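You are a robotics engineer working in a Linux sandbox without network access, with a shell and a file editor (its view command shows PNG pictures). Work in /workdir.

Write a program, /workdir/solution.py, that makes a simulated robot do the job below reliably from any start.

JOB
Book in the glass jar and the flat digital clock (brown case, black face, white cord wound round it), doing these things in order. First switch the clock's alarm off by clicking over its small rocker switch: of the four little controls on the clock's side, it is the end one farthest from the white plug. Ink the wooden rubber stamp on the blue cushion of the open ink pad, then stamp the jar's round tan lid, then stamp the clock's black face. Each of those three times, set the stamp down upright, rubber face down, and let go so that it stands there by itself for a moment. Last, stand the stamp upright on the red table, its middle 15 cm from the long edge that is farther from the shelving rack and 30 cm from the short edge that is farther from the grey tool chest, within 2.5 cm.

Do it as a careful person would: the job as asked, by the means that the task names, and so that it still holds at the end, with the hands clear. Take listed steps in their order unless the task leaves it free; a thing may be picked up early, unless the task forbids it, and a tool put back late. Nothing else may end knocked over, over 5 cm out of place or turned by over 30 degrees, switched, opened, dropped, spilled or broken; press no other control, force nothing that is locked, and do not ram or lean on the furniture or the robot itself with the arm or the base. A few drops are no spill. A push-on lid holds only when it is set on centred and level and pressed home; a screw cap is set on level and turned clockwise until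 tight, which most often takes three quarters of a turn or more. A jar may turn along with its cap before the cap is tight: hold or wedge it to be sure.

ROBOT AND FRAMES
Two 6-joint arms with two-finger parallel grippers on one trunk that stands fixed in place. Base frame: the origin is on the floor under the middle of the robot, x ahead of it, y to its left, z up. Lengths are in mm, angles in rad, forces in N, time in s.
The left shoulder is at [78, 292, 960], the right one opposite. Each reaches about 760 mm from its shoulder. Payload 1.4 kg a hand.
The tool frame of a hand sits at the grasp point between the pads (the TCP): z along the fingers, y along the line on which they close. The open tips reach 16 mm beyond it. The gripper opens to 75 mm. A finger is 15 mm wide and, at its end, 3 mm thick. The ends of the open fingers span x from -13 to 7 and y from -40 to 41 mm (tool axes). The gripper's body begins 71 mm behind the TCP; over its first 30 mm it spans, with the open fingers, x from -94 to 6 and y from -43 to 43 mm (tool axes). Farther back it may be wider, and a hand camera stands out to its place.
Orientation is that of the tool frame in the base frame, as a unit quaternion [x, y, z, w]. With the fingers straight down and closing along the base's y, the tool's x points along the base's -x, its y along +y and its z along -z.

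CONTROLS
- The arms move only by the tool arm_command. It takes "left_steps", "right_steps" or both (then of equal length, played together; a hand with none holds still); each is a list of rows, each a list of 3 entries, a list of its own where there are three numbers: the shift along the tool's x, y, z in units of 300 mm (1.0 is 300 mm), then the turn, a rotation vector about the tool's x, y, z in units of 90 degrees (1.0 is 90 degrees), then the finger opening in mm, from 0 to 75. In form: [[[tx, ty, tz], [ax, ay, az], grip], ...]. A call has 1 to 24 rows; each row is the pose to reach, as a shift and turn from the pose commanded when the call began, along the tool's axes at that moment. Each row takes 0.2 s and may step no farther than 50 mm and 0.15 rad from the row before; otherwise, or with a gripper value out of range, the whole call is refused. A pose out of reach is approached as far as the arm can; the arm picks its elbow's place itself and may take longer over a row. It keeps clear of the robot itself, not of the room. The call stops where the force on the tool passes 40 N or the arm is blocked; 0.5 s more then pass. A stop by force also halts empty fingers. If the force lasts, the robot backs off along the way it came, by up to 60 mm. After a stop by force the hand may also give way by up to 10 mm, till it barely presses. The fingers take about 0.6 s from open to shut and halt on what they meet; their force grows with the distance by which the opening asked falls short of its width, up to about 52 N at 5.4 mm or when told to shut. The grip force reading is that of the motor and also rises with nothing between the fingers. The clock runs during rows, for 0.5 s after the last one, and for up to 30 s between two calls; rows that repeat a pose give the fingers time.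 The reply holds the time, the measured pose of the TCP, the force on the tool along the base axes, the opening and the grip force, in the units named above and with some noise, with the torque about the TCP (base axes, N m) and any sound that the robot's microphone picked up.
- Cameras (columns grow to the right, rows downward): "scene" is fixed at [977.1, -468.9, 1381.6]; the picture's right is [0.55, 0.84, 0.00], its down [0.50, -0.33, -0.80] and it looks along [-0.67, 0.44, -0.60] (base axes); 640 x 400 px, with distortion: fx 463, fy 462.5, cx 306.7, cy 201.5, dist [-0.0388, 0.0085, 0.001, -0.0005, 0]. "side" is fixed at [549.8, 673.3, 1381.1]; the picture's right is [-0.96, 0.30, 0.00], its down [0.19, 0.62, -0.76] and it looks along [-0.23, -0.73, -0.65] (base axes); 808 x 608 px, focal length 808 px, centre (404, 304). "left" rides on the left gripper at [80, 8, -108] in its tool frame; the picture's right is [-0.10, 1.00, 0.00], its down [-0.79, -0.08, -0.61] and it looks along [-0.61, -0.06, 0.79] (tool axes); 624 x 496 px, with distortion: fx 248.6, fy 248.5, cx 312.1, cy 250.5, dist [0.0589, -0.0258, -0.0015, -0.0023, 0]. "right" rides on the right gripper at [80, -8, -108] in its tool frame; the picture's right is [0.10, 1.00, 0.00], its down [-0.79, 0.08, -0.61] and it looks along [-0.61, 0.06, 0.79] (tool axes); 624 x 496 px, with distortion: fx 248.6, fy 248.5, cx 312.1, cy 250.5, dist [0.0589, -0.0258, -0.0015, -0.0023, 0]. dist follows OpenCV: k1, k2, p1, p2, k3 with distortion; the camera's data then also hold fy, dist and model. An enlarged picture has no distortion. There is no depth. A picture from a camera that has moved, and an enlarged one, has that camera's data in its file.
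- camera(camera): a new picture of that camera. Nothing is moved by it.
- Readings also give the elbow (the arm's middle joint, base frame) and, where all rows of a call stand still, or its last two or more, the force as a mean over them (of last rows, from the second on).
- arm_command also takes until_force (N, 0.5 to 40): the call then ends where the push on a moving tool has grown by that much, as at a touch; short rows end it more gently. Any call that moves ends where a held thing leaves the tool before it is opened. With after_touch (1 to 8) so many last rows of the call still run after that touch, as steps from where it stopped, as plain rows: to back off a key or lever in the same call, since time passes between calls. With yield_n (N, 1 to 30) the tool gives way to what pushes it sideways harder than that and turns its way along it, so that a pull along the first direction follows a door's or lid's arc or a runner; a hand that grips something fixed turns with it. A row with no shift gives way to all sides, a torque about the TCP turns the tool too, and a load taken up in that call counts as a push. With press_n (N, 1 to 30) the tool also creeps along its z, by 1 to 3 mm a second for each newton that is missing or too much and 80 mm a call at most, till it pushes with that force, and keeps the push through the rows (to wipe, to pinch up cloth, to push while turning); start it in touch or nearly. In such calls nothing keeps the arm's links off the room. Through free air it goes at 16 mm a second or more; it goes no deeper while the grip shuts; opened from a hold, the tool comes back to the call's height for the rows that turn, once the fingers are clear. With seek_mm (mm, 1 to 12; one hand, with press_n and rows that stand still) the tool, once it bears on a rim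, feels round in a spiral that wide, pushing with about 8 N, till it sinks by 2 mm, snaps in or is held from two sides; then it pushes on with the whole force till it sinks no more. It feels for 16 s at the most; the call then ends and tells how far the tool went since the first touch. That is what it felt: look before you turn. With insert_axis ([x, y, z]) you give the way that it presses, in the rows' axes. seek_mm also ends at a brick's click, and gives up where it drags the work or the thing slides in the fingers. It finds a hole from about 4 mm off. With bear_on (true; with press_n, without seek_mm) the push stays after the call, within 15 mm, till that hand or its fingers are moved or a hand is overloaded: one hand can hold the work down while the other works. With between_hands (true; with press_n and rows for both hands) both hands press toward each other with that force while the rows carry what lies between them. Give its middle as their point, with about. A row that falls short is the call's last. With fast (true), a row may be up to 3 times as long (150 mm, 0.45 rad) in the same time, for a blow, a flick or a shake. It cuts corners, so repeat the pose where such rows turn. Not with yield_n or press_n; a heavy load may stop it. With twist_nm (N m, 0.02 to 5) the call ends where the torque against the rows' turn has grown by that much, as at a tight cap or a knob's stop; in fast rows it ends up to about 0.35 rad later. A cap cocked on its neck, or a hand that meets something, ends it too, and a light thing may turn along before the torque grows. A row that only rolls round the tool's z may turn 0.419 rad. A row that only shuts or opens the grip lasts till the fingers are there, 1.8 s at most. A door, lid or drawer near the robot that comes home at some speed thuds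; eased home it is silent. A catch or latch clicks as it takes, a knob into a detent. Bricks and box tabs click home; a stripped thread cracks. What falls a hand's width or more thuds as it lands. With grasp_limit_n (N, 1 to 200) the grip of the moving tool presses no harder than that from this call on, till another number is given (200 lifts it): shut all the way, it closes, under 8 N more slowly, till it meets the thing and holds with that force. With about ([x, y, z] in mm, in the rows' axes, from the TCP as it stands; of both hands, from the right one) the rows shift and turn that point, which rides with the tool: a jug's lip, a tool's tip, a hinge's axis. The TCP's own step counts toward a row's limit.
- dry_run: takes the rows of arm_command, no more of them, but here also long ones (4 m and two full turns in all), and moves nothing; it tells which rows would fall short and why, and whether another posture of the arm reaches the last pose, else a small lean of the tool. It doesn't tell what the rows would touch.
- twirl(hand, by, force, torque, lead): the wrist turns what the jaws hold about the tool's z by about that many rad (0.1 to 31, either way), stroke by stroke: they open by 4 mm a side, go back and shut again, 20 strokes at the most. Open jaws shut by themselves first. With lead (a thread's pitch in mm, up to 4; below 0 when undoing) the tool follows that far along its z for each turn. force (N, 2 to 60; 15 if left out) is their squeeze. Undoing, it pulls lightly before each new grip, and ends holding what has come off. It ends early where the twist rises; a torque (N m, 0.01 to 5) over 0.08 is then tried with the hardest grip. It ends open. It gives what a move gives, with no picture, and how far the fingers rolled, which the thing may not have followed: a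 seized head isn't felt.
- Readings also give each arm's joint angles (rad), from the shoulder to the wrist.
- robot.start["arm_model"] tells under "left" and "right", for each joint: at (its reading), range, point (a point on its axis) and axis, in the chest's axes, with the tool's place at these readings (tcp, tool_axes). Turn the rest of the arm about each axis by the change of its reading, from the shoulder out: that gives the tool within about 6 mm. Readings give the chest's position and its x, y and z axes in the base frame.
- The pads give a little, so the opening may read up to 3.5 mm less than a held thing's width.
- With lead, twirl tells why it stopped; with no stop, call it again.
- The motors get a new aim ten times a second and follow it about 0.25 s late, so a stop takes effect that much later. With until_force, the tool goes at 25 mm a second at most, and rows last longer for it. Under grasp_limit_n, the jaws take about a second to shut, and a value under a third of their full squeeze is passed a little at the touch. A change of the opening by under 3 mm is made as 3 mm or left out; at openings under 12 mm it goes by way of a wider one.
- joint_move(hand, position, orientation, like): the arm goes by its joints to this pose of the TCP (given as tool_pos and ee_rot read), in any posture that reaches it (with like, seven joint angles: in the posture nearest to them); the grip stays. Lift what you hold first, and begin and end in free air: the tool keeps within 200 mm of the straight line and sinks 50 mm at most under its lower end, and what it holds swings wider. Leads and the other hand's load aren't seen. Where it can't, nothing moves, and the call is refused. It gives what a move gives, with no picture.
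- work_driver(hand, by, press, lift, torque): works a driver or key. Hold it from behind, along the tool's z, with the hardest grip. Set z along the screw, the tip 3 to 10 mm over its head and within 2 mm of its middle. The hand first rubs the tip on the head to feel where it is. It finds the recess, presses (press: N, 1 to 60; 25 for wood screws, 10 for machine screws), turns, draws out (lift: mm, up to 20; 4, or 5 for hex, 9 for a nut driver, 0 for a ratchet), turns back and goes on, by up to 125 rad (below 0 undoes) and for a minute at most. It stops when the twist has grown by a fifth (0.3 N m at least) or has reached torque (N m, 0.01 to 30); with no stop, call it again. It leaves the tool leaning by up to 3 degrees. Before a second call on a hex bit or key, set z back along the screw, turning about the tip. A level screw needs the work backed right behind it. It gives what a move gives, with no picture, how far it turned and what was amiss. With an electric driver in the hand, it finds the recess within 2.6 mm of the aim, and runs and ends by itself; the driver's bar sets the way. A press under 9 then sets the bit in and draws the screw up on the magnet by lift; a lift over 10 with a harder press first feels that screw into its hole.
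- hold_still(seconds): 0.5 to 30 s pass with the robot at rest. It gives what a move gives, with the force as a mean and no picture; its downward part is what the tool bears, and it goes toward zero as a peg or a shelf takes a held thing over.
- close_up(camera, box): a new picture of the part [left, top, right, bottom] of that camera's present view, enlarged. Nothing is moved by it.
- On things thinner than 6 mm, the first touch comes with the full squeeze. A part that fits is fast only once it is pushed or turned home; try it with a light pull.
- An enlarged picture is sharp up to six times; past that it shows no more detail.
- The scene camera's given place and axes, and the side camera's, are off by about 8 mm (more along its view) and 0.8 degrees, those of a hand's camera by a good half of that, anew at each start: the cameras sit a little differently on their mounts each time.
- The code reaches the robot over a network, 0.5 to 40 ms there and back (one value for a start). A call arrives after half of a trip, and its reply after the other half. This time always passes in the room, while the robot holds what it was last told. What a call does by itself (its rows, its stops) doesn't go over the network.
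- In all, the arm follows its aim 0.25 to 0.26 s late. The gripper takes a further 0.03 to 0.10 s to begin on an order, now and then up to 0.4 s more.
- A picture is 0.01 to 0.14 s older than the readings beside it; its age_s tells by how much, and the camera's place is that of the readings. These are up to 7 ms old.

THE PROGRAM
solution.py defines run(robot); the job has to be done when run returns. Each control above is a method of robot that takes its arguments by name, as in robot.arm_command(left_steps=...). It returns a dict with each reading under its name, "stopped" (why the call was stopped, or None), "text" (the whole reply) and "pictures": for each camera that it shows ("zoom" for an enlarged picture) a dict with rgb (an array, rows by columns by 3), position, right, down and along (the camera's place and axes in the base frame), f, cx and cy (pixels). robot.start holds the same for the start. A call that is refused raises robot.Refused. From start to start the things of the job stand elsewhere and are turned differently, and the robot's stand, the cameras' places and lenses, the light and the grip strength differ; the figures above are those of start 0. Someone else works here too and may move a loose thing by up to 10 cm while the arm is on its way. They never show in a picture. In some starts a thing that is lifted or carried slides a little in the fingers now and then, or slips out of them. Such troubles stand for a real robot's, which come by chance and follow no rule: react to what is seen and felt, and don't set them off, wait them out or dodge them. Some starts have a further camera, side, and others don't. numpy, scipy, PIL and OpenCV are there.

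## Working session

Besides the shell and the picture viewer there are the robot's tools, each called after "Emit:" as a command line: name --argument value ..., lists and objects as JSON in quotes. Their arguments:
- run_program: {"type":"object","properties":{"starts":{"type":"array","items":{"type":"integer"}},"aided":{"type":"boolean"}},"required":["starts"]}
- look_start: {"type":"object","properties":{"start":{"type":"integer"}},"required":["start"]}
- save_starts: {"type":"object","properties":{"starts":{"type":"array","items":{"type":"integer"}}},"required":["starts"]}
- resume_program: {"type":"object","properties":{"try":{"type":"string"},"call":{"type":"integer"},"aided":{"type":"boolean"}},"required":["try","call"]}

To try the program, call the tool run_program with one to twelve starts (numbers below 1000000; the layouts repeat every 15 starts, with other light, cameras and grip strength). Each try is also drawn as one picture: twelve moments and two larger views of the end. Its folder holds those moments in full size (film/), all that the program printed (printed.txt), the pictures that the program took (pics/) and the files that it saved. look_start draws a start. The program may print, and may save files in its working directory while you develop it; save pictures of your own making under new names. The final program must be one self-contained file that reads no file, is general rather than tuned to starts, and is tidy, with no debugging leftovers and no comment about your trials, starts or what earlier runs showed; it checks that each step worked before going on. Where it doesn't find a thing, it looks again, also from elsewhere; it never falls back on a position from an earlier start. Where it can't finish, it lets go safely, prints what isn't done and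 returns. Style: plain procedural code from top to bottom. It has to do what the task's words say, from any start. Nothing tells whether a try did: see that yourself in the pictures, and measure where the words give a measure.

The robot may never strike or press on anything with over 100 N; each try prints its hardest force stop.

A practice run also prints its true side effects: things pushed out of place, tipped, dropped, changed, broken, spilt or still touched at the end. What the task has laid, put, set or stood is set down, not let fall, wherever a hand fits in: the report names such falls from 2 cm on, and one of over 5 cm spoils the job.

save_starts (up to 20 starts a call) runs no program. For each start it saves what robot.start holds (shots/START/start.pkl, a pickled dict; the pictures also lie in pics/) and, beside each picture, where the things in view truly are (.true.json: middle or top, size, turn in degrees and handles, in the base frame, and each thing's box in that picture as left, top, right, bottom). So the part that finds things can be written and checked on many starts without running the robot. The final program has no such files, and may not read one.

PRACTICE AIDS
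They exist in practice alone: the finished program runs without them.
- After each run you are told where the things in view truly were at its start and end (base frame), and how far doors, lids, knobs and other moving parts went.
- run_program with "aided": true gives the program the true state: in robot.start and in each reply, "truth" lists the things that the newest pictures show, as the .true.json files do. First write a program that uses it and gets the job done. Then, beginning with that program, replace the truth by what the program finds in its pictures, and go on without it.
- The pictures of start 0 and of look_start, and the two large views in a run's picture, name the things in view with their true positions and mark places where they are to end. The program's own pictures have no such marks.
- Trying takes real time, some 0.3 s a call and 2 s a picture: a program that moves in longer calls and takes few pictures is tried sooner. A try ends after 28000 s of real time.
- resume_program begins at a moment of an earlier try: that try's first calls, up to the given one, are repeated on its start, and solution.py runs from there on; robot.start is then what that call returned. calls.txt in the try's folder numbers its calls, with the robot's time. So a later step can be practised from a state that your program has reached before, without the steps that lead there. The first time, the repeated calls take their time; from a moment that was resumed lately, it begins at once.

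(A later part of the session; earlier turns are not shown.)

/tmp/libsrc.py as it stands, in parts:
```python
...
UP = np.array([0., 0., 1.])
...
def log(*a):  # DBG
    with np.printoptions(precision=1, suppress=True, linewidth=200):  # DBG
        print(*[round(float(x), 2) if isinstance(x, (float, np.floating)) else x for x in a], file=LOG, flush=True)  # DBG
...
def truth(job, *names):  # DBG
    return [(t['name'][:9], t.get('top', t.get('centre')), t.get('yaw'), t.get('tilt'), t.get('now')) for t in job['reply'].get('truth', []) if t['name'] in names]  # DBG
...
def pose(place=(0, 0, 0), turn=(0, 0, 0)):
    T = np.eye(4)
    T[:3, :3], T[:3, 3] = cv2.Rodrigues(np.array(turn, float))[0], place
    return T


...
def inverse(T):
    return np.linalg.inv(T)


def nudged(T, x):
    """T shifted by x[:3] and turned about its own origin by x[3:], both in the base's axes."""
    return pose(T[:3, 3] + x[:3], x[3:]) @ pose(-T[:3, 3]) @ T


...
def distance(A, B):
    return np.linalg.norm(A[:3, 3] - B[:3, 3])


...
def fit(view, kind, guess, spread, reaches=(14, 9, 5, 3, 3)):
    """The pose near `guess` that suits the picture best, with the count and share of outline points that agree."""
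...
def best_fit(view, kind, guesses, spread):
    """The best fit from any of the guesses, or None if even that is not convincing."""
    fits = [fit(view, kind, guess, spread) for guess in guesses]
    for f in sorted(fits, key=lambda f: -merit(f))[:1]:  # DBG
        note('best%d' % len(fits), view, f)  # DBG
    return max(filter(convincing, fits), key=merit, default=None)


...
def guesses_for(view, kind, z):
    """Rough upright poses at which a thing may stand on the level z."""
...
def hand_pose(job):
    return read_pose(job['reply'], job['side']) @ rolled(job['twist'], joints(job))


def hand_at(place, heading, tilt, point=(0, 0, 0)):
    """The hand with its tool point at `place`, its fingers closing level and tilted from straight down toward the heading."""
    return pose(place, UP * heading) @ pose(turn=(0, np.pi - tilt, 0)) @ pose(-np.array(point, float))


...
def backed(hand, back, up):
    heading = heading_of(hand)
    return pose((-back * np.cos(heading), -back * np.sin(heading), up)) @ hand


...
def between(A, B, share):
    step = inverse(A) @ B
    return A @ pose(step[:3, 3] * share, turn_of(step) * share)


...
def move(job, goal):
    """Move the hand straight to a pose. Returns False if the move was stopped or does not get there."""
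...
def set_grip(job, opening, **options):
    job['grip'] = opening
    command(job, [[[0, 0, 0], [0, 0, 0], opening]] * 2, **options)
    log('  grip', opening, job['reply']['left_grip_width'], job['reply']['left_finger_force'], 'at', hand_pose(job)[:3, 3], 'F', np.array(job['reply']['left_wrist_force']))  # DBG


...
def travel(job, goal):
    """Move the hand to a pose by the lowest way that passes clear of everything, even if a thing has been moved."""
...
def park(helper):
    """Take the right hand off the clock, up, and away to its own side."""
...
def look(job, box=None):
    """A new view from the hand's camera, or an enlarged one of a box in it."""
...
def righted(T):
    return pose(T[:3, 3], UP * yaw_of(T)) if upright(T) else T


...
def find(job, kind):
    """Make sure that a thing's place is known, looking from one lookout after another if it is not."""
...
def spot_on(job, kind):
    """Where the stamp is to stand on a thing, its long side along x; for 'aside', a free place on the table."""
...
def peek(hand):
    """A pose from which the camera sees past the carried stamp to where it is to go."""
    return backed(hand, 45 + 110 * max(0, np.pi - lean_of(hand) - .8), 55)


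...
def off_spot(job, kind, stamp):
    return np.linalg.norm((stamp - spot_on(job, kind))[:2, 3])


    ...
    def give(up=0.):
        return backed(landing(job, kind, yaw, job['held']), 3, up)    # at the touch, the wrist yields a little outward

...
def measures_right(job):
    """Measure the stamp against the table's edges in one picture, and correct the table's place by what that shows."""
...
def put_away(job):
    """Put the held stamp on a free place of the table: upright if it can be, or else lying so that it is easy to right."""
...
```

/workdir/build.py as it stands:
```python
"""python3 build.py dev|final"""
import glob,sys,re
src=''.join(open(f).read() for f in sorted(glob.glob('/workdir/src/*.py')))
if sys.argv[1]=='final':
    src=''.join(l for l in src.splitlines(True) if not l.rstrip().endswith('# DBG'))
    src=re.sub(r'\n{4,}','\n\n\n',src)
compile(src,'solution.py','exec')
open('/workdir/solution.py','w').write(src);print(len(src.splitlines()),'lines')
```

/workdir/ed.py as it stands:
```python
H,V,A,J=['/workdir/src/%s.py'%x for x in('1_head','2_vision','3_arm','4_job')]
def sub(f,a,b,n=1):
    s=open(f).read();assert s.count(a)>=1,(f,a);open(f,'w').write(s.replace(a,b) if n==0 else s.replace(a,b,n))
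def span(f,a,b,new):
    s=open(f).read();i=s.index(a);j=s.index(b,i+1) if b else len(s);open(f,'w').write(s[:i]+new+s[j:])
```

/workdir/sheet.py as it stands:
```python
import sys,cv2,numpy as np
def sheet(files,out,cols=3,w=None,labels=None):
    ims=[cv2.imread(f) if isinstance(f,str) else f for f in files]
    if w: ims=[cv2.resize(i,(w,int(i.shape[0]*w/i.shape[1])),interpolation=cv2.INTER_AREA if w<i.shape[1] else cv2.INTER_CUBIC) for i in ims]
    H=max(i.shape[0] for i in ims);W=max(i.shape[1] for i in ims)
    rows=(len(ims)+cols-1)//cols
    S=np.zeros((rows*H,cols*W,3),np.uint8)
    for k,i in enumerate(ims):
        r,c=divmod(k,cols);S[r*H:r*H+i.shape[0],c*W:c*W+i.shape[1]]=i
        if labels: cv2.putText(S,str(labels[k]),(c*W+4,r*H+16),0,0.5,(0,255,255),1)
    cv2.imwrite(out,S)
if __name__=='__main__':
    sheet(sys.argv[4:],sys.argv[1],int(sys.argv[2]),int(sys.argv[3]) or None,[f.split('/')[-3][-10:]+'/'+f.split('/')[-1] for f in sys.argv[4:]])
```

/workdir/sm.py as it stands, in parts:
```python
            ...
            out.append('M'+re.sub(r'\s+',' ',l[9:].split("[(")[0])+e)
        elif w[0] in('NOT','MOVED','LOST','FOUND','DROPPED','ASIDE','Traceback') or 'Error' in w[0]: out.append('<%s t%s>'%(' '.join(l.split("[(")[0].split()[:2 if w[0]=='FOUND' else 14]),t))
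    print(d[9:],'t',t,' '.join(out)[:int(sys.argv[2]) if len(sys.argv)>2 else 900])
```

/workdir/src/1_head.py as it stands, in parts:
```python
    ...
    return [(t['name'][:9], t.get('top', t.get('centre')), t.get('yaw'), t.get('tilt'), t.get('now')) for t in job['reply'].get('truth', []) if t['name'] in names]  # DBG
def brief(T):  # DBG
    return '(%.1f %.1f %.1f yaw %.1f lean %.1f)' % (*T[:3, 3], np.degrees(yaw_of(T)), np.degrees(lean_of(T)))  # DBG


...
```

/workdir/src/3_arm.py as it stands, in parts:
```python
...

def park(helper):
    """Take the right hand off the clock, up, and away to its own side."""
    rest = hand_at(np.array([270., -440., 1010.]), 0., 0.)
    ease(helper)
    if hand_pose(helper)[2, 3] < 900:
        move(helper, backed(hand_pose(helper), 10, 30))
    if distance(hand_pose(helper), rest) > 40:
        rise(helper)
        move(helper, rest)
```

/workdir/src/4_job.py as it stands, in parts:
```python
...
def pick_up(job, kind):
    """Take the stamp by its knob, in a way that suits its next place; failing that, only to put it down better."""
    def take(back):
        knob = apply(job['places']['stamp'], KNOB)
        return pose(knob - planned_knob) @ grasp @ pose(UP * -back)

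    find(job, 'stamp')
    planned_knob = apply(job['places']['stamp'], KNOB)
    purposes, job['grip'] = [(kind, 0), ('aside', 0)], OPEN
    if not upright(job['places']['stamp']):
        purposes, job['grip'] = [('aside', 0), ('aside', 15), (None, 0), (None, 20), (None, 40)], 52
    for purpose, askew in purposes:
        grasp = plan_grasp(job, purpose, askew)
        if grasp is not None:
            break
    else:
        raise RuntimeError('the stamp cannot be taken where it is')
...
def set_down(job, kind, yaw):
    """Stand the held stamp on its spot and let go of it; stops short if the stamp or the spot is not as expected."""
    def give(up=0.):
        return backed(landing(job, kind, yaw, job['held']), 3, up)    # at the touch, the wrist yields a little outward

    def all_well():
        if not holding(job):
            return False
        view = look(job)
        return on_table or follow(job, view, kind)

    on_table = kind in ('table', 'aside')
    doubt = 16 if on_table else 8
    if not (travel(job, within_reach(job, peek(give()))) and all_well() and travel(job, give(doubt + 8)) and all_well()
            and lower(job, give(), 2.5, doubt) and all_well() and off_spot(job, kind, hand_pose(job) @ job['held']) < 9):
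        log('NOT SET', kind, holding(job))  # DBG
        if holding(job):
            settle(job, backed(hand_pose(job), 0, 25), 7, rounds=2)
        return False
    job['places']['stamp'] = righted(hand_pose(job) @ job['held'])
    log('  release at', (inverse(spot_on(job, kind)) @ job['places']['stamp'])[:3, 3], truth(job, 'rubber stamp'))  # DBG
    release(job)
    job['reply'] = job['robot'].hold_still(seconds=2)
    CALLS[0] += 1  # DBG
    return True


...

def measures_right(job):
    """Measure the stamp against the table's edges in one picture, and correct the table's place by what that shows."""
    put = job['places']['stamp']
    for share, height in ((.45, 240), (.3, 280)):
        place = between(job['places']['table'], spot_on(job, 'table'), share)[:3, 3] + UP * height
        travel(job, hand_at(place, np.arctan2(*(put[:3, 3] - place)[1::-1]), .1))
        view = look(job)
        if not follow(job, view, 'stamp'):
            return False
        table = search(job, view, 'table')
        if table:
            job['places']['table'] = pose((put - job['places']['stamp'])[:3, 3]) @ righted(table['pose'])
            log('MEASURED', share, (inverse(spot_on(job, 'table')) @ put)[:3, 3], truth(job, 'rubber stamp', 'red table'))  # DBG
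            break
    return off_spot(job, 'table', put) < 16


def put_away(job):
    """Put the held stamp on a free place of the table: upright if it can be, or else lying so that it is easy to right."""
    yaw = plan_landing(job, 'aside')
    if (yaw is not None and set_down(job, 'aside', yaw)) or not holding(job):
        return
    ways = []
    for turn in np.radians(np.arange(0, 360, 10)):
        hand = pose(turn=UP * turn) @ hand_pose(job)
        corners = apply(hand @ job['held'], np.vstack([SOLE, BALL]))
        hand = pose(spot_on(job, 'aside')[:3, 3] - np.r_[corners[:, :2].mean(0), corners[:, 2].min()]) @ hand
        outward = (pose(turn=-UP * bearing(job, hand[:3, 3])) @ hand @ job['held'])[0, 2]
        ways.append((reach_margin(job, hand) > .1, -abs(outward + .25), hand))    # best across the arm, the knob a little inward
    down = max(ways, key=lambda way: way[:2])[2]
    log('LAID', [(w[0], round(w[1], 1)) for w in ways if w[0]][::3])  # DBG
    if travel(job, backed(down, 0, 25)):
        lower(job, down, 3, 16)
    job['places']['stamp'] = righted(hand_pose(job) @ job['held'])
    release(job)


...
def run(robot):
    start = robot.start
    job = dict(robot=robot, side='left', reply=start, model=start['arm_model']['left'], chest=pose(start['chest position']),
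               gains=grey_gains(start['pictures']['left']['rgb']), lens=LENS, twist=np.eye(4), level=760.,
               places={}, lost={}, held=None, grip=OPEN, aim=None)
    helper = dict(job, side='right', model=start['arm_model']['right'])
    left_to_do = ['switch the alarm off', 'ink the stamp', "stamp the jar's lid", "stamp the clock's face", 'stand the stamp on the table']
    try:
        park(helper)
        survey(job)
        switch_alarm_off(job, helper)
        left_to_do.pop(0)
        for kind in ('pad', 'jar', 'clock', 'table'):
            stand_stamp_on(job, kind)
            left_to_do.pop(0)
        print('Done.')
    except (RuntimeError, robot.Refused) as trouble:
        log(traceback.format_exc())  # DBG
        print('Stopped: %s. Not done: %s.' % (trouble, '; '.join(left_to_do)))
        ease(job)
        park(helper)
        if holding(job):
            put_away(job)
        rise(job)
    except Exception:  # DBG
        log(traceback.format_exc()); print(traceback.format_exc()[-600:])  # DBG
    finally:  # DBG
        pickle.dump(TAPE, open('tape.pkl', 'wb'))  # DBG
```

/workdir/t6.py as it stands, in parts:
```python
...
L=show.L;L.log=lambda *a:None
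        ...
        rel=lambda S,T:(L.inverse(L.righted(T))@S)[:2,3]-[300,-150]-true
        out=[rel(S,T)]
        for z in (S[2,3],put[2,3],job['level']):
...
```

```bash
cd /workdir && python3 - <<'EOF'
s=open('t6.py').read()
s=s[:s.index("        out=[rel(S,T)]")]+'''        zs=[]
        for k in ('stamp','pad','jar'):
            g=L.fit(v,k,L.righted(job['places'][k]),[20,20,25,.004,.004,.1],(20,14,9,5,3,3,3))
            zs.append((k,round(g['pose'][2,3]-760),int(g['count']),round(float(g['share']),1)))
        z=760.
        S2=L.fit(v,'stamp',L.backed(S,0,z-S[2,3]),[20,20,.01,.005,.005,.1],(20,14,9,5,3,3));T2=L.fit(v,'table',L.backed(L.righted(T),0,z-T[2,3]),[30,30,.01,.015,.015,.1],(20,14,9,5,3,3))
        print(d[5:],rel(S2['pose'],T2['pose']),*zs,n)
'''
open('t6b.py','w').write(s)
EOF
python3 t6b.py | sed "s/[',]//g"; python3 show.py 018_start24 $(awk '/  look/{n=$2} /STOOD table/{print n+1; exit}' runs/018_start24/log.txt) c=1 s=1.3
```

```text
015_start2 [-0.7 -0.4] (stamp -6 33 0.9) (pad 0 104 1.0) (jar 1 26 1.0) 55
015_start4 [-1.7  1.4] (stamp -6 31 0.8) (pad 0 98 1.0) (jar 1 23 1.0) 46
015_start6 [-1.4  0.8] (stamp -8 33 0.9) (pad 3 109 1.0) (jar 1 21 1.0) 68
015_start8 [-3.8  1.6] (stamp -10 32 0.8) (pad -2 97 1.0) (jar -2 24 1.0) 45
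016_start1 [-2.7  1.3] (stamp -9 32 0.8) (pad -4 84 1.0) (jar 0 24 1.0) 48
016_start10 [-1.1  0.5] (stamp -5 31 0.8) (pad 0 88 1.0) (jar 2 21 1.0) 45
016_start11 [-2.6  0.6] (stamp -9 32 0.8) (pad 2 114 1.0) (jar 1 19 1.0) 46
016_start13 [-1.5  1. ] (stamp -5 35 0.9) (pad -3 103 1.0) (jar 2 19 1.0) 45
018_start12 [-1.7  0.9] (stamp -7 34 0.9) (pad -5 98 1.0) (jar 1 26 1.0) 45
018_start14 [-0.7 -0.5] (stamp -3 32 0.9) (pad -2 78 1.0) (jar 4 23 1.0) 47
018_start15 [-0.7  0.9] (stamp -4 34 0.9) (pad 5 87 1.0) (jar 2 21 1.0) 48
018_start24 [-1.1  1.6] (stamp 2 35 0.9) (pad 17 84 1.0) (jar 0 17 0.9) 45
018_start3 [-3.   0.3] (stamp -9 32 0.8) (pad -2 108 1.0) (jar -1 23 1.0) 45
018_start31 [-3.3  1. ] (stamp -9 34 0.9) (pad -6 87 1.0) (jar -2 26 1.0) 45
018_start37 [-1.4  0. ] (stamp -6 30 0.8) (pad -5 76 1.0) (jar 3 23 1.0) 47
018_start50 [ 2.9 -2.7] (stamp -1 32 0.8) (pad 8 102 1.0) (jar 7 18 1.0) 48
```

View /workdir/v/a.png

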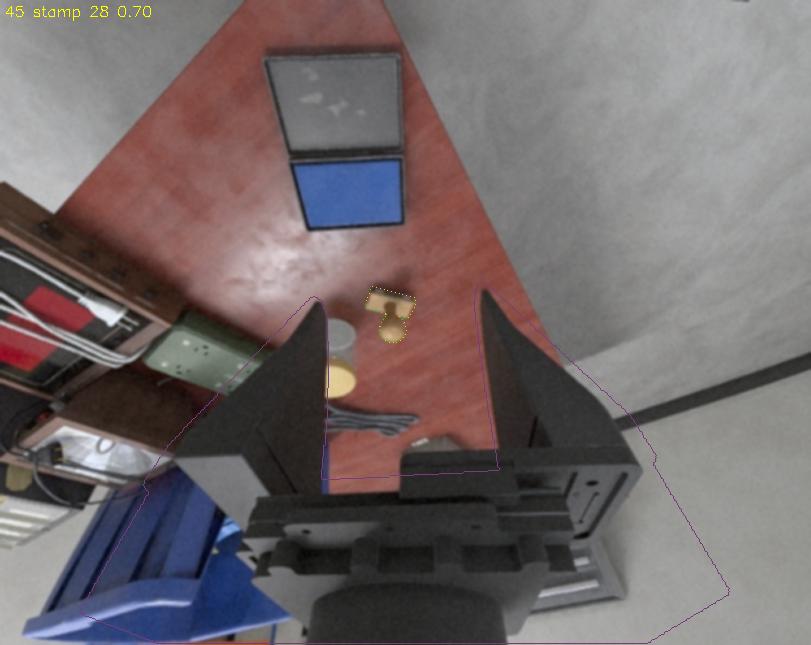

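```bash
cd /workdir && cat > p.py <<'EOF'
from ed import *
span(J,"def measures_right(job):","def put_away(",'''def measures_right(job):
    """Measure the stamp against the table's edges in one picture, and correct the table's place by what that shows."""
    put = job['places'].pop('stamp')
    for share, height in ((.45, 240), (.3, 280)):    # with the arm folded and the hand upright, its height is read truly
        place = between(job['places']['table'], spot_on(job, 'table'), share)[:3, 3] + UP * height
        travel(job, hand_at(place, np.arctan2(*(put[:3, 3] - place)[1::-1]), .1))
        view = look(job)
        stamp, table = [best_fit(view, kind, guesses_for(view, kind, TABLE_HEIGHT), [30, 30, .1, .01, .01, .5])
                        for kind in ('stamp', 'table')]
        if stamp and distance(stamp['pose'], put) < 50:
            job['places']['stamp'] = put
            if table:
                job['places']['table'] = pose((put - stamp['pose'])[:3, 3]) @ righted(table['pose'])
                log('MEASURED', share, (inverse(spot_on(job, 'table')) @ put)[:3, 3], truth(job, 'rubber stamp', 'red table'))  # DBG
                break
    return 'stamp' in job['places'] and off_spot(job, 'table', put) < 15


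''')
sub(J,"level=760.,","level=TABLE_HEIGHT,")
sub(H,"SURE =","TABLE_HEIGHT = 760.\nSURE =")
EOF
python3 p.py; python3 - <<'EOF'
s=open('/workdir/t6.py').read()
s=s[:s.index("        put=job")]+'''        a,b=[L.best_fit(v,k,L.guesses_for(v,k,760.),[30,30,.1,.01,.01,.5]) for k in('stamp','table')]
        print(d[5:],(L.inverse(L.righted(b['pose']))@a['pose'])[:2,3]-[300,-150]-true,a['count'],round(a['share'],2),b['count'],round(b['share'],2),end=' | ')
'''
open('/workdir/t6c.py','w').write(s)
EOF
python3 t6c.py
```

```text
015_start2 [-0.7 -0. ] 35 0.88 153 0.86 | 015_start4 [-1.6  1.3] 31 0.82 154 0.87 | 015_start6 [-1.4  0.9] 33 0.85 115 0.66 | 015_start8 [-3.7  1.7] 34 0.85 125 0.69 | 016_start1 [-2.6  1.1] 33 0.85 140 0.79 | 016_start10 [-1.1  0.5] 32 0.8 121 0.68 | 016_start11 [-2.8  0.6] 35 0.92 120 0.62 | 016_start13 [-1.5  1. ] 34 0.89 136 0.78 | 018_start12 [-1.7  0.7] 34 0.87 156 0.83 | 018_start14 [-0.6 -0.7] 33 0.89 129 0.72 | 018_start15 [-0.6  0.7] 35 0.92 163 0.86 | 018_start24 [-1.3  1.6] 35 0.92 169 0.9 | 018_start3 [-3.1  0.5] 32 0.82 131 0.77 | 018_start31 [-3.1  0.9] 35 0.85 137 0.79 | 018_start37 [-1.1 -0.6] 31 0.84 142 0.75 | 018_start50 [ 3.  -2.7] 32 0.84 141 0.73 | 
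```

```bash
cd /workdir && cat > p.py <<'EOF'
from ed import *
sub(J,"""    put = job['places'].pop('stamp')
    for share""","""    put, seen = job['places']['stamp'], False
    for share""")
sub(J,"""            job['places']['stamp'] = put
            if table:
                job['places']['table'] = pose((put - stamp['pose'])[:3, 3]) @ righted(table['pose'])
                log('MEASURED', share, (inverse(spot_on(job, 'table')) @ put)[:3, 3], truth(job, 'rubber stamp', 'red table'))  # DBG
                break
    return 'stamp' in job['places'] and off_spot(job, 'table', put) < 15
""","""            seen = True
            if table:
                job['places']['table'] = pose((put - stamp['pose'])[:3, 3]) @ righted(table['pose'])
                log('MEASURED', share, (inverse(spot_on(job, 'table')) @ put)[:3, 3], truth(job, 'rubber stamp', 'red table'))  # DBG
                break
    if not seen:
        del job['places']['stamp']
    return seen and off_spot(job, 'table', put) < 15
""")
# test hooks
sub(H,"def brief(T):  # DBG","""TEST = dict()  # DBG
def hook_drop(job, kind, goal):  # DBG
    if TEST.get('drop') == kind:  # DBG
        TEST['drop'] = None; rng = TEST['rng']  # DBG
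        here = hand_pose(job); top = max(here[2, 3], goal[2, 3], 915)  # DBG
        move(job, backed(here, 0, top - here[2, 3]))  # DBG
        move(job, between(hand_pose(job), backed(goal, 0, top - goal[2, 3]), rng.uniform(.2, .8)))  # DBG
        move(job, hand_pose(job) @ pose(turn=(rng.uniform(-.5, .5), rng.uniform(.3, .6), 0)))  # DBG
        set_grip(job, 60); set_grip(job, 0); look(job); log('HOOK dropped', kind, truth(job, 'rubber stamp'))  # DBG
def hook_move(job, kind):  # DBG
    if kind in TEST.get('move', []) and kind in job['places']:  # DBG
        TEST['move'].remove(kind); rng = TEST['rng']; a = rng.uniform(0, 6.28); r = rng.uniform(50, 100)  # DBG
        job['places'][kind] = nudged(job['places'][kind], np.r_[r * np.cos(a), r * np.sin(a), 0, 0, 0, rng.uniform(-.3, .3)]); log('HOOK moved', kind, r * np.cos(a), r * np.sin(a))  # DBG
def brief(T):  # DBG""")
sub(J,"    doubt = 16 if on_table else 8\n","    doubt = 16 if on_table else 8\n    hook_drop(job, kind, peek(give())); hook_move(job, kind)  # DBG\n")
sub(J,"    find(job, 'stamp')\n    planned","    find(job, 'stamp')\n    hook_move(job, 'stamp')  # DBG\n    planned")
sub(J,"    try:\n        park(helper)\n","    TEST['rng'] = rng = np.random.default_rng(int(start['pictures']['left']['rgb'].sum()))  # DBG\n    TEST.update(drop=['pad', 'jar', 'clock', 'table'][rng.integers(4)])  # DBG\n    try:\n        park(helper)\n")
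EOF
python3 p.py && python3 build.py dev && sed -i "s/'ASIDE','Traceback')/'ASIDE','Traceback','HOOK')/" sm.py
```

```text
1163 lines
```

Emit:
run_program --starts '[9,16,17,19,20,21]' --aided true

```text
start 9: the program ran to its end; ended at 463 s after 279 calls; force stops 0; side effects: none; picture: runs/019_start9/film.png
truly, at the start (base frame, mm): alarm switch middle [434.0, -65.0, 786.0], turned to 12.0 degrees (shut -12.0, open 12.0); rubber stamp middle [460.0, 177.0, 799.0], turned -135.0 degrees; ink pad top [353.0, 213.0, 774.0], turned 103.0 degrees; lid middle [573.0, 205.0, 837.0], turned -135.0 degrees; digital clock middle [551.0, -126.0, 785.0], turned -135.0 degrees; red table top [1079.0, 421.0, 760.0], turned -135.0 degrees; ink pad middle [318.0, 205.0, 768.0], turned 103.0 degrees; clock cord middle [527.0, -105.0, 792.0]; alarm set button middle [457.0, -43.0, 786.0], slid to -0.0 (shut 0.0, open 2.0); upright masking tape strip middle [686.0, -284.0, 862.0], turned -132.0 degrees; clock plug middle [509.0, -27.0, 814.0], turned -42.0 degrees; minute button middle [477.0, -23.0, 786.0], slid to -0.0 (shut 0.0, open 2.0); front right parts drawer middle [710.0, -294.0, 839.0], slid to -0.0 (shut 0.0, open 115.0); long slanted masking tape strip middle [705.0, -261.0, 829.0], turned -132.0 degrees; flash rate dial middle [649.0, -113.0, 838.0], turned to 0.0 degrees (shut 0.0, open 270.0); hour button middle [502.0, 1.0, 786.0], slid to -0.0 (shut 0.0, open 2.0)
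truly, at the end (base frame, mm): alarm switch middle [434.0, -65.0, 786.0], turned to -12.0 degrees (shut -12.0, open 12.0); rubber stamp middle [492.0, 277.0, 799.0], turned 92.0 degrees; ink pad top [353.0, 213.0, 774.0], turned 103.0 degrees; lid middle [573.0, 205.0, 837.0], turned -135.0 degrees; digital clock middle [551.0, -126.0, 785.0], turned -135.0 degrees; red table top [1079.0, 421.0, 760.0], turned -135.0 degrees; ink pad middle [318.0, 205.0, 768.0], turned 103.0 degrees; frosted glass jar middle [573.0, 205.0, 797.0], turned -135.0 degrees; hour button middle [501.0, 1.0, 786.0], slid to -0.0 (shut 0.0, open 2.0); minute button middle [477.0, -23.0, 786.0], slid to -0.0 (shut 0.0, open 2.0); clock plug middle [508.0, -27.0, 814.0], turned -42.0 degrees; alarm set button middle [457.0, -43.0, 786.0], slid to -0.0 (shut 0.0, open 2.0); number 6 strip outlet middle [581.0, 42.0, 789.0], slid to -0.0 (shut 0.0, open 0.0); number 5 strip outlet middle [624.0, 99.0, 789.0], slid to -0.0 (shut 0.0, open 0.0); number 4 strip outlet middle [666.0, 157.0, 789.0], slid to -0.0 (shut 0.0, open 0.0); power strip middle [649.0, 84.0, 779.0], turned -127.0 degrees
truly, parts that move: alarm switch turns from -12 (shut) to 12 (open) degrees: 12 at the start, -12 to 12 on the way, -12 at the end; alarm set button slides from 0 (shut) to 2 (open) mm: -0 at the start, -0 to -0 on the way, -0 at the end; minute button slides from 0 (shut) to 2 (open) mm: -0 at the start, -0 to -0 on the way, -0 at the end; front right parts drawer slides from 0 (shut) to 115 (open) mm: -0 at the start, -0 to -0 on the way, -0 at the end; flash rate dial turns from 0 (shut) to 270 (open) degrees: 0 at the start, 0 to 0 on the way, 0 at the end; hour button slides from 0 (shut) to 2 (open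) mm: -0 at the start, -0 to -0 on the way, -0 at the end; number 6 strip outlet slides from 0 (shut) to 0 (open) mm: -0 at the start, -0 to -0 on the way, -0 at the end; number 5 strip outlet slides from 0 (shut) to 0 (open) mm: -0 at the start, -0 to -0 on the way, -0 at the end
Done.

start 16: the program ran to its end; ended at 186 s after 91 calls; force stops 0; side effects: stamp tipped; stamp on the floor; stamp was dropped, not set down; picture: runs/019_start16/film.png
truly, at the start (base frame, mm): alarm switch middle [469.0, -100.0, 786.0], turned to 12.0 degrees (shut -12.0, open 12.0); rubber stamp middle [495.0, 141.0, 799.0], turned -135.0 degrees; ink pad top [457.0, 20.0, 774.0], turned 70.0 degrees; lid middle [608.0, 170.0, 837.0], turned -135.0 degrees; digital clock middle [586.0, -161.0, 785.0], turned -135.0 degrees; red table top [1115.0, 386.0, 760.0], turned -135.0 degrees; ink pad middle [423.0, 32.0, 768.0], turned 70.0 degrees; frosted glass jar middle [608.0, 170.0, 797.0], turned -135.0 degrees; minute button middle [513.0, -59.0, 786.0], slid to -0.0 (shut 0.0, open 2.0); alarm set button middle [493.0, -78.0, 786.0], slid to -0.0 (shut 0.0, open 2.0); hour button middle [537.0, -35.0, 786.0], slid to -0.0 (shut 0.0, open 2.0); clock plug middle [544.0, -62.0, 814.0], turned -42.0 degrees; number 6 strip outlet middle [616.0, 7.0, 789.0], slid to -0.0 (shut 0.0, open 0.0)
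truly, at the end (base frame, mm): alarm switch middle [470.0, -100.0, 786.0], turned to -12.0 degrees (shut -12.0, open 12.0); rubber stamp middle [565.0, -811.0, 16.0], turned -141.0 degrees; ink pad top [457.0, 20.0, 774.0], turned 70.0 degrees; lid middle [608.0, 170.0, 837.0], turned -135.0 degrees; digital clock middle [586.0, -161.0, 785.0], turned -135.0 degrees; red table top [1115.0, 386.0, 760.0], turned -135.0 degrees; frosted glass jar middle [608.0, 170.0, 797.0], turned -135.0 degrees; ink pad middle [423.0, 32.0, 768.0], turned 70.0 degrees; number 5 strip outlet middle [659.0, 64.0, 789.0], slid to -0.0 (shut 0.0, open 0.0); hour button middle [537.0, -35.0, 786.0], slid to -0.0 (shut 0.0, open 2.0); number 4 strip outlet middle [702.0, 121.0, 789.0], slid to -0.0 (shut 0.0, open 0.0); number 6 strip outlet middle [616.0, 7.0, 789.0], slid to -0.0 (shut 0.0, open 0.0); minute button middle [513.0, -59.0, 786.0], slid to -0.0 (shut 0.0, open 2.0); clock plug middle [544.0, -62.0, 814.0], turned -42.0 degrees; alarm set button middle [493.0, -78.0, 786.0], slid to -0.0 (shut 0.0, open 2.0); power strip middle [684.0, 49.0, 779.0], turned -127.0 degrees
truly, parts that move: alarm switch turns from -12 (shut) to 12 (open) degrees: 12 at the start, -12 to 12 on the way, -12 at the end; minute button slides from 0 (shut) to 2 (open) mm: -0 at the start, -0 to -0 on the way, -0 at the end; alarm set button slides from 0 (shut) to 2 (open) mm: -0 at the start, -0 to -0 on the way, -0 at the end; hour button slides from 0 (shut) to 2 (open) mm: -0 at the start, -0 to -0 on the way, -0 at the end; number 6 strip outlet slides from 0 (shut) to 0 (open) mm: -0 at the start, -0 to -0 on the way, -0 at the end; number 5 strip outlet slides from 0 (shut) to 0 (open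) mm: -0 at the start, -0 to -0 on the way, -0 at the end; number 3 strip outlet slides from 0 (shut) to 0 (open) mm: -0 at the start, -0 to -0 on the way, -0 at the end; number 4 strip outlet slides from 0 (shut) to 0 (open) mm: -0 at the start, -0 to -0 on the way, -0 at the end
Stopped: the stamp cannot be taken where it is. Not done: ink the stamp; stamp the jar's lid; stamp the clock's face; stand the stamp on the table.

start 17: the program ran to its end; ended at 359 s after 206 calls; force stops 0; side effects: none; picture: runs/019_start17/film.png
truly, at the start (base frame, mm): alarm switch middle [469.0, -100.0, 786.0], turned to 12.0 degrees (shut -12.0, open 12.0); rubber stamp middle [495.0, 141.0, 799.0], turned -135.0 degrees; ink pad top [340.0, 162.0, 774.0], turned -40.0 degrees; lid middle [608.0, 170.0, 837.0], turned -135.0 degrees; digital clock middle [586.0, -161.0, 785.0], turned -135.0 degrees; red table top [1115.0, 386.0, 760.0], turned -135.0 degrees; ink pad middle [363.0, 189.0, 768.0], turned -40.0 degrees; frosted glass jar middle [608.0, 170.0, 797.0], turned -135.0 degrees; minute button middle [513.0, -59.0, 786.0], slid to -0.0 (shut 0.0, open 2.0); clock plug middle [544.0, -62.0, 814.0], turned -42.0 degrees; alarm set button middle [493.0, -78.0, 786.0], slid to -0.0 (shut 0.0, open 2.0); number 6 strip outlet middle [616.0, 7.0, 789.0], slid to -0.0 (shut 0.0, open 0.0); number 5 strip outlet middle [659.0, 64.0, 789.0], slid to -0.0 (shut 0.0, open 0.0)
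truly, at the end (base frame, mm): alarm switch middle [470.0, -100.0, 786.0], turned to -12.0 degrees (shut -12.0, open 12.0); rubber stamp middle [522.0, 252.0, 799.0], turned 81.0 degrees; ink pad top [341.0, 162.0, 774.0], turned -40.0 degrees; lid middle [608.0, 170.0, 837.0], turned -135.0 degrees; digital clock middle [586.0, -161.0, 785.0], turned -135.0 degrees; red table top [1115.0, 386.0, 760.0], turned -135.0 degrees; ink pad middle [364.0, 190.0, 768.0], turned -40.0 degrees; frosted glass jar middle [608.0, 170.0, 797.0], turned -135.0 degrees; hour button middle [537.0, -35.0, 786.0], slid to -0.0 (shut 0.0, open 2.0); minute button middle [513.0, -59.0, 786.0], slid to -0.0 (shut 0.0, open 2.0); clock plug middle [544.0, -62.0, 814.0], turned -42.0 degrees; alarm set button middle [493.0, -78.0, 786.0], slid to -0.0 (shut 0.0, open 2.0); number 6 strip outlet middle [616.0, 7.0, 789.0], slid to -0.0 (shut 0.0, open 0.0); number 5 strip outlet middle [659.0, 64.0, 789.0], slid to -0.0 (shut 0.0, open 0.0); number 4 strip outlet middle [702.0, 121.0, 789.0], slid to -0.0 (shut 0.0, open 0.0); power strip middle [684.0, 49.0, 779.0], turned -127.0 degrees
truly, parts that move: alarm switch turns from -12 (shut) to 12 (open) degrees: 12 at the start, -12 to 12 on the way, -12 at the end; minute button slides from 0 (shut) to 2 (open) mm: -0 at the start, -0 to -0 on the way, -0 at the end; alarm set button slides from 0 (shut) to 2 (open) mm: -0 at the start, -0 to -0 on the way, -0 at the end; number 6 strip outlet slides from 0 (shut) to 0 (open) mm: -0 at the start, -0 to -0 on the way, -0 at the end; number 5 strip outlet slides from 0 (shut) to 0 (open) mm: -0 at the start, -0 to -0 on the way, -0 at the end; number 3 strip outlet slides from 0 (shut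) to 0 (open) mm: -0 at the start, -0 to -0 on the way, -0 at the end; hour button slides from 0 (shut) to 2 (open) mm: -0 at the start, -0 to -0 on the way, -0 at the end; number 4 strip outlet slides from 0 (shut) to 0 (open) mm: -0 at the start, -0 to -0 on the way, -0 at the end
Done.

start 19: the program ran to its end; ended at 428 s after 259 calls; force stops 0; side effects: none; picture: runs/019_start19/film.png
truly, at the start (base frame, mm): alarm switch middle [434.0, -65.0, 786.0], turned to 12.0 degrees (shut -12.0, open 12.0); rubber stamp middle [460.0, 177.0, 799.0], turned -135.0 degrees; ink pad top [338.0, 153.0, 774.0], turned 45.0 degrees; lid middle [573.0, 205.0, 837.0], turned -135.0 degrees; digital clock middle [551.0, -126.0, 785.0], turned -135.0 degrees; red table top [1079.0, 421.0, 760.0], turned -135.0 degrees; ink pad middle [312.0, 179.0, 768.0], turned 45.0 degrees; frosted glass jar middle [573.0, 205.0, 797.0], turned -135.0 degrees; hour button middle [502.0, 1.0, 786.0], slid to -0.0 (shut 0.0, open 2.0); minute button middle [477.0, -23.0, 786.0], slid to -0.0 (shut 0.0, open 2.0); clock plug middle [509.0, -27.0, 814.0], turned -42.0 degrees; alarm set button middle [457.0, -43.0, 786.0], slid to -0.0 (shut 0.0, open 2.0); number 6 strip outlet middle [581.0, 42.0, 789.0], slid to -0.0 (shut 0.0, open 0.0); number 5 strip outlet middle [624.0, 99.0, 789.0], slid to -0.0 (shut 0.0, open 0.0); number 4 strip outlet middle [666.0, 157.0, 789.0], slid to -0.0 (shut 0.0, open 0.0); power strip middle [649.0, 84.0, 779.0], turned -127.0 degrees
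truly, at the end (base frame, mm): alarm switch middle [435.0, -65.0, 786.0], turned to -12.0 degrees (shut -12.0, open 12.0); rubber stamp middle [491.0, 285.0, 799.0], turned -99.0 degrees; ink pad top [338.0, 153.0, 774.0], turned 45.0 degrees; lid middle [573.0, 205.0, 837.0], turned -135.0 degrees; digital clock middle [551.0, -126.0, 785.0], turned -135.0 degrees; red table top [1079.0, 421.0, 760.0], turned -135.0 degrees; ink pad middle [312.0, 179.0, 768.0], turned 45.0 degrees; frosted glass jar middle [573.0, 205.0, 797.0], turned -135.0 degrees; hour button middle [502.0, 0.0, 786.0], slid to -0.0 (shut 0.0, open 2.0); minute button middle [478.0, -24.0, 786.0], slid to -0.0 (shut 0.0, open 2.0); clock plug middle [509.0, -27.0, 814.0], turned -42.0 degrees; alarm set button middle [458.0, -43.0, 786.0], slid to -0.0 (shut 0.0, open 2.0); number 6 strip outlet middle [581.0, 42.0, 789.0], slid to -0.0 (shut 0.0, open 0.0); number 5 strip outlet middle [624.0, 99.0, 789.0], slid to -0.0 (shut 0.0, open 0.0); number 4 strip outlet middle [666.0, 157.0, 789.0], slid to -0.0 (shut 0.0, open 0.0); power strip middle [649.0, 84.0, 779.0], turned -127.0 degrees
truly, parts that move: alarm switch turns from -12 (shut) to 12 (open) degrees: 12 at the start, -12 to 12 on the way, -12 at the end; hour button slides from 0 (shut) to 2 (open) mm: -0 at the start, -0 to -0 on the way, -0 at the end; minute button slides from 0 (shut) to 2 (open) mm: -0 at the start, -0 to -0 on the way, -0 at the end; alarm set button slides from 0 (shut) to 2 (open) mm: -0 at the start, -0 to -0 on the way, -0 at the end; number 6 strip outlet slides from 0 (shut) to 0 (open) mm: -0 at the start, -0 to -0 on the way, -0 at the end; number 5 strip outlet slides from 0 (shut) to 0 (open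) mm: -0 at the start, -0 to -0 on the way, -0 at the end; number 4 strip outlet slides from 0 (shut) to 0 (open) mm: -0 at the start, -0 to -0 on the way, -0 at the end; number 3 strip outlet slides from 0 (shut) to 0 (open) mm: -0 at the start, -0 to -0 on the way, -0 at the end
Done.

start 20: the program ran to its end; ended at 313 s after 178 calls; force stops 0; side effects: stamp tipped; stamp was dropped, not set down; rubber stamp was let fall 12 cm into its place; picture: runs/019_start20/film.png
truly, at the start (base frame, mm): alarm switch middle [505.0, -65.0, 786.0], turned to 12.0 degrees (shut -12.0, open 12.0); rubber stamp middle [530.0, 177.0, 799.0], turned -135.0 degrees; ink pad top [411.0, 63.0, 774.0], turned -15.0 degrees; lid middle [643.0, 205.0, 837.0], turned -135.0 degrees; digital clock middle [621.0, -126.0, 785.0], turned -135.0 degrees; red table top [1150.0, 421.0, 760.0], turned -135.0 degrees; ink pad middle [420.0, 97.0, 768.0], turned -15.0 degrees; frosted glass jar middle [643.0, 205.0, 797.0], turned -135.0 degrees; hour button middle [572.0, 1.0, 786.0], slid to -0.0 (shut 0.0, open 2.0); minute button middle [548.0, -23.0, 786.0], slid to -0.0 (shut 0.0, open 2.0); alarm set button middle [528.0, -43.0, 786.0], slid to -0.0 (shut 0.0, open 2.0); clock plug middle [579.0, -27.0, 814.0], turned -42.0 degrees; number 6 strip outlet middle [652.0, 42.0, 789.0], slid to -0.0 (shut 0.0, open 0.0); number 5 strip outlet middle [694.0, 99.0, 789.0], slid to -0.0 (shut 0.0, open 0.0)
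truly, at the end (base frame, mm): alarm switch middle [505.0, -65.0, 786.0], turned to -12.0 degrees (shut -12.0, open 12.0); rubber stamp middle [454.0, 22.0, 785.0], turned -99.0 degrees; ink pad top [408.0, 63.0, 774.0], turned -16.0 degrees; lid middle [643.0, 205.0, 837.0], turned -135.0 degrees; digital clock middle [621.0, -126.0, 785.0], turned -135.0 degrees; red table top [1150.0, 421.0, 760.0], turned -135.0 degrees; ink pad middle [418.0, 97.0, 768.0], turned -16.0 degrees; clock plug middle [579.0, -27.0, 814.0], turned -42.0 degrees; minute button middle [548.0, -23.0, 786.0], slid to -0.0 (shut 0.0, open 2.0); alarm set button middle [528.0, -43.0, 786.0], slid to -0.0 (shut 0.0, open 2.0); hour button middle [572.0, 1.0, 786.0], slid to -0.0 (shut 0.0, open 2.0); number 6 strip outlet middle [652.0, 42.0, 789.0], slid to -0.0 (shut 0.0, open 0.0); frosted glass jar middle [643.0, 205.0, 797.0], turned -135.0 degrees; clock cord middle [597.0, -105.0, 792.0]; number 5 strip outlet middle [694.0, 99.0, 789.0], slid to -0.0 (shut 0.0, open 0.0); number 3 strip outlet middle [698.0, 7.0, 789.0], slid to -0.0 (shut 0.0, open 0.0)
truly, parts that move: alarm switch turns from -12 (shut) to 12 (open) degrees: 12 at the start, -12 to 12 on the way, -12 at the end; hour button slides from 0 (shut) to 2 (open) mm: -0 at the start, -0 to -0 on the way, -0 at the end; minute button slides from 0 (shut) to 2 (open) mm: -0 at the start, -0 to -0 on the way, -0 at the end; alarm set button slides from 0 (shut) to 2 (open) mm: -0 at the start, -0 to -0 on the way, -0 at the end; number 6 strip outlet slides from 0 (shut) to 0 (open) mm: -0 at the start, -0 to -0 on the way, -0 at the end; number 5 strip outlet slides from 0 (shut) to 0 (open) mm: -0 at the start, -0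 to -0 on the way, -0 at the end; number 3 strip outlet slides from 0 (shut) to 0 (open) mm: -0 at the start, -0 to -0 on the way, -0 at the end; flash rate dial turns from 0 (shut) to 270 (open) degrees: 0 at the start, 0 to 0 on the way, 0 at the end
Stopped: the stamp cannot be taken where it is. Not done: stand the stamp on the table.

start 21: the program ran to its end; ended at 251 s after 140 calls; force stops 0; side effects: stamp tipped; stamp was dropped, not set down; rubber stamp was let fall 11 cm into its place; picture: runs/019_start21/film.png
truly, at the start (base frame, mm): alarm switch middle [469.0, -100.0, 786.0], turned to 12.0 degrees (shut -12.0, open 12.0); rubber stamp middle [495.0, 142.0, 799.0], turned -135.0 degrees; ink pad top [344.0, 60.0, 774.0], turned -45.0 degrees; lid middle [608.0, 170.0, 837.0], turned -135.0 degrees; digital clock middle [586.0, -161.0, 785.0], turned -135.0 degrees; red table top [1115.0, 386.0, 760.0], turned -135.0 degrees; ink pad middle [370.0, 85.0, 768.0], turned -45.0 degrees; alarm set button middle [493.0, -78.0, 786.0], slid to -0.0 (shut 0.0, open 2.0); frosted glass jar middle [608.0, 170.0, 797.0], turned -135.0 degrees; clock plug middle [544.0, -62.0, 814.0], turned -42.0 degrees; number 6 strip outlet middle [616.0, 7.0, 789.0], slid to -0.0 (shut 0.0, open 0.0); number 5 strip outlet middle [659.0, 64.0, 789.0], slid to -0.0 (shut 0.0, open 0.0)
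truly, at the end (base frame, mm): alarm switch middle [470.0, -100.0, 786.0], turned to -12.0 degrees (shut -12.0, open 12.0); rubber stamp middle [421.0, 84.0, 781.0], turned 23.0 degrees; ink pad top [340.0, 58.0, 774.0], turned -45.0 degrees; lid middle [608.0, 170.0, 837.0], turned -135.0 degrees; digital clock middle [586.0, -161.0, 785.0], turned -135.0 degrees; red table top [1115.0, 386.0, 760.0], turned -135.0 degrees; ink pad middle [365.0, 84.0, 768.0], turned -45.0 degrees; clock plug middle [544.0, -62.0, 814.0], turned -42.0 degrees; hour button middle [537.0, -35.0, 786.0], slid to -0.0 (shut 0.0, open 2.0); minute button middle [513.0, -59.0, 786.0], slid to -0.0 (shut 0.0, open 2.0); alarm set button middle [493.0, -78.0, 786.0], slid to -0.0 (shut 0.0, open 2.0); number 6 strip outlet middle [616.0, 7.0, 789.0], slid to -0.0 (shut 0.0, open 0.0); frosted glass jar middle [608.0, 170.0, 797.0], turned -135.0 degrees; number 5 strip outlet middle [659.0, 64.0, 789.0], slid to -0.0 (shut 0.0, open 0.0); clock cord middle [562.0, -140.0, 792.0]; number 3 strip outlet middle [663.0, -28.0, 789.0], slid to -0.0 (shut 0.0, open 0.0)
truly, parts that move: alarm switch turns from -12 (shut) to 12 (open) degrees: 12 at the start, -12 to 12 on the way, -12 at the end; alarm set button slides from 0 (shut) to 2 (open) mm: -0 at the start, -0 to -0 on the way, -0 at the end; number 6 strip outlet slides from 0 (shut) to 0 (open) mm: -0 at the start, -0 to -0 on the way, -0 at the end; number 5 strip outlet slides from 0 (shut) to 0 (open) mm: -0 at the start, -0 to -0 on the way, -0 at the end; number 3 strip outlet slides from 0 (shut) to 0 (open) mm: -0 at the start, -0 to -0 on the way, -0 at the end; number 4 strip outlet slides from 0 (shut) to 0 (open) mm: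 -0 at the start, -0 to -0 on the way, -0 at the end; hour button slides from 0 (shut) to 2 (open) mm: -0 at the start, -0 to -0 on the way, -0 at the end; minute button slides from 0 (shut) to 2 (open) mm: -0 at the start, -0 to -0 on the way, -0 at the end
Stopped: the stamp cannot be taken where it is. Not done: stamp the clock's face; stand the stamp on the table.
```

```bash
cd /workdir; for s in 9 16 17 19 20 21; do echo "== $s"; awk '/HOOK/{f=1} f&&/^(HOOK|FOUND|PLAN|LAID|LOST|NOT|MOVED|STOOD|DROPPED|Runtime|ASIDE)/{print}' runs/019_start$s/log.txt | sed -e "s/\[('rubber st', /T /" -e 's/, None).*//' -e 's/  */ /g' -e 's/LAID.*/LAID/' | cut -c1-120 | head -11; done
```

```text
== 9
HOOK dropped jar T [489.0, 123.0, 776.0], -108.0, 89
NOT SET jar False
DROPPED T [489.0, 123.0, 776.0], -108.0, 89
FOUND stamp (525.4 91.9 780.3 yaw -108.7 lean 90.2) T [489.0, 123.0, 776.0], -108.0, 89
PLAN None [ 6.2 34. 0. ] 4 0
LAID
PLAN aside [-103.8 38. 84. 29. 50.8] 4 0
PLAN jar [ 0. 40. 72. -7.6 40. ] 4 0
STOOD jar [ 0.6 0.6 -3.1] T [572.0, 207.0, 889.0], 78.0, 0
PLAN clock [ 0. 40. 0. 3.3 40. ] 4 0
STOOD clock [-0.2 0.3 0.5] T [492.0, -90.0, 845.0], 46.0, 0
== 16
HOOK dropped pad T [565.0, -811.0, 16.0], -141.0, 89
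NOT SET pad False
DROPPED T [565.0, -811.0, 16.0], -141.0, 89
FOUND stamp (718.9 -270.0 789.9 yaw -167.0 lean 90.1) T [565.0, -811.0, 16.0], -141.0, 89
RuntimeError: the stamp cannot be taken where it is
== 17
HOOK dropped pad T [397.0, 229.0, 803.0], 136.0, 0
NOT SET pad False
DROPPED T [397.0, 229.0, 803.0], 136.0, 0
FOUND stamp (396.4 219.6 772.6 yaw 135.7 lean 0.1) T [397.0, 229.0, 803.0], 136.0, 0
PLAN pad [-10. 32. 0. 8.6 32. ] 4 0
STOOD pad [-2.8 -0.1 1.3] T [343.0, 161.0, 813.0], 141.0, 0
PLAN jar [ 30.1 40. 108. -18.8 40. ] 4 0
STOOD jar [ 1.6 0. -2.2] T [609.0, 171.0, 889.0], 106.0, 0
PLAN clock [20. 44. 0. -8.9 44. ] 4 0
STOOD clock [-1.3 0.8 -0.6] T [525.0, -126.0, 845.0], 45.0, 0
PLAN table [ 0. 48. 36. -0.5 48. ] 4 0
== 19
HOOK dropped jar T [505.0, 258.0, 776.0], -17.0, 89
NOT SET jar False
DROPPED T [505.0, 258.0, 776.0], -17.0, 89
FOUND stamp (492.1 210.2 782.6 yaw 162.3 lean 90.5) T [505.0, 258.0, 776.0], -17.0, 89
PLAN aside [76.1 26. 96. 4.9 64.5] 1 0
PLAN jar [-10. 40. 72. 1.8 40. ] 4 0
STOOD jar [-2.8 0. -2.4] T [569.0, 206.0, 889.0], -109.0, 0
PLAN clock [ 0. 40. 0. 7.2 40. ] 4 0
STOOD clock [1.3 2.5 0.6] T [493.0, -89.0, 845.0], -136.0, 0
PLAN table [ 0. 40. 36. -3.7 40. ] 4 0
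STOOD table [ 2.2 -0.5 0.1] T [491.0, 285.0, 799.0], -99.0, 0
== 20
HOOK dropped table T [454.0, 22.0, 785.0], -99.0, 73
NOT SET table False
DROPPED T [454.0, 22.0, 785.0], -99.0, 73
FOUND stamp (496.5 12.1 782.0 yaw -96.9 lean 88.9) T [454.0, 22.0, 785.0], -99.0, 73
RuntimeError: the stamp cannot be taken where it is
== 21
HOOK dropped clock T [421.0, 84.0, 781.0], 23.0, 94
NOT SET clock False
DROPPED T [421.0, 84.0, 781.0], 23.0, 94
FOUND stamp (440.5 54.1 782.7 yaw -154.7 lean 91.7) T [421.0, 84.0, 781.0], 23.0, 94
RuntimeError: the stamp cannot be taken where it is
```

```bash
cd /workdir && for s in 16 20 21; do n=$(awk '/  look/{n=$2} /^FOUND/{print n; exit}' runs/019_start$s/log.txt); python3 show.py 019_start$s $((n-1)) $n c=2 s=1 crop=60,0,560,330; cp v/a.png v/a$s.png; done; python3 -c "
import cv2,numpy as np
cv2.imwrite('/workdir/v/a.png',np.vstack([cv2.imread('/workdir/v/a%d.png'%s) for s in (16,20,21)]))"; cat offl2.py
```

```text
import lib,pickle,numpy as np,time,sys
from jo import world
L=lib.load('4');out=[];L.log=lambda *a:out.append(a)
def lying(p,yaw): return L.pose(p+L.UP*15,L.UP*yaw)@L.pose(turn=(0,np.pi/2,0))@L.pose(turn=(0,0,np.pi/2))@L.pose(L.UP*-33)
def mk(s):
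    st=pickle.load(open(f'shots/{s}/start.pkl','rb'))
    return dict(model=st['arm_model']['left'],chest=L.pose(st['chest position']),twist=np.eye(4),level=760.,places=world(s),held=None,grip=52)
if sys.argv[1]=='dir':
  for s in (0,3,4,5,8,12):
    job=mk(s);p=L.spot_on(job,'aside')[:3,3];o=''
    for d in range(-180,180,20):
        job['places']['stamp']=lying(p,L.bearing(job,p)+np.radians(d));out.clear();g=L.plan_grasp(job,'aside',0);o+=' %d:%s'%(d,out[0][3] if out else '-')
    print(s,'r%.0f'%np.hypot(p[0]-60,p[1]-300),o)
else:
  rng=np.random.default_rng(1);res=[]
  for i in range(90):
    job=mk(i%15);P=job['places'];way=[P['stamp'][:3,3]]+[L.spot_on(job,k)[:3,3] for k in('pad','jar','clock','table')]
    while 1:
        k=rng.integers(4);p=way[k]+(way[k+1]-way[k])*rng.uniform()+rng.normal(size=3)*35;p[2]=760
        S=lying(p,rng.uniform(0,6.28));q=L.apply(L.inverse(P['table']),p)
        if L.ground_under(job,L.apply(S,np.r_[L.SOLE,L.BALL]),0,['stamp']).max()<761 and q[0]>20 and q[1]<-20:break
    P['stamp']=S;t=time.time();r='none'
    for pu,a in [('aside', 0), ('aside', 15), (None, 0), (None, 20), (None, 40)]:
        if L.plan_grasp(job,pu,a) is not None: r='%s%d'%(pu,a);break
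    k=L.apply(S,L.KNOB);d=(np.degrees(np.arctan2(S[1,2],S[0,2])-L.bearing(job,k))+180)%360-180
    res.append(r)
    if r=='none': print(r,i%15,'dir %.0f r %.0f jar %.0f clock %.0f padclear %d t%.1f'%(d,np.hypot(k[0]-60,k[1]-300),np.linalg.norm((k-job['places']['jar'][:3,3])[:2]),L.apply(L.inverse(job['places']['clock']),k)[1]-122,min([m for m in range(0,100,5) if L.ground_under(job,k[None],m,['stamp','jar','clock'])[0]>761]+[99]),time.time()-t))
  print({r:res.count(r) for r in set(res)})
```

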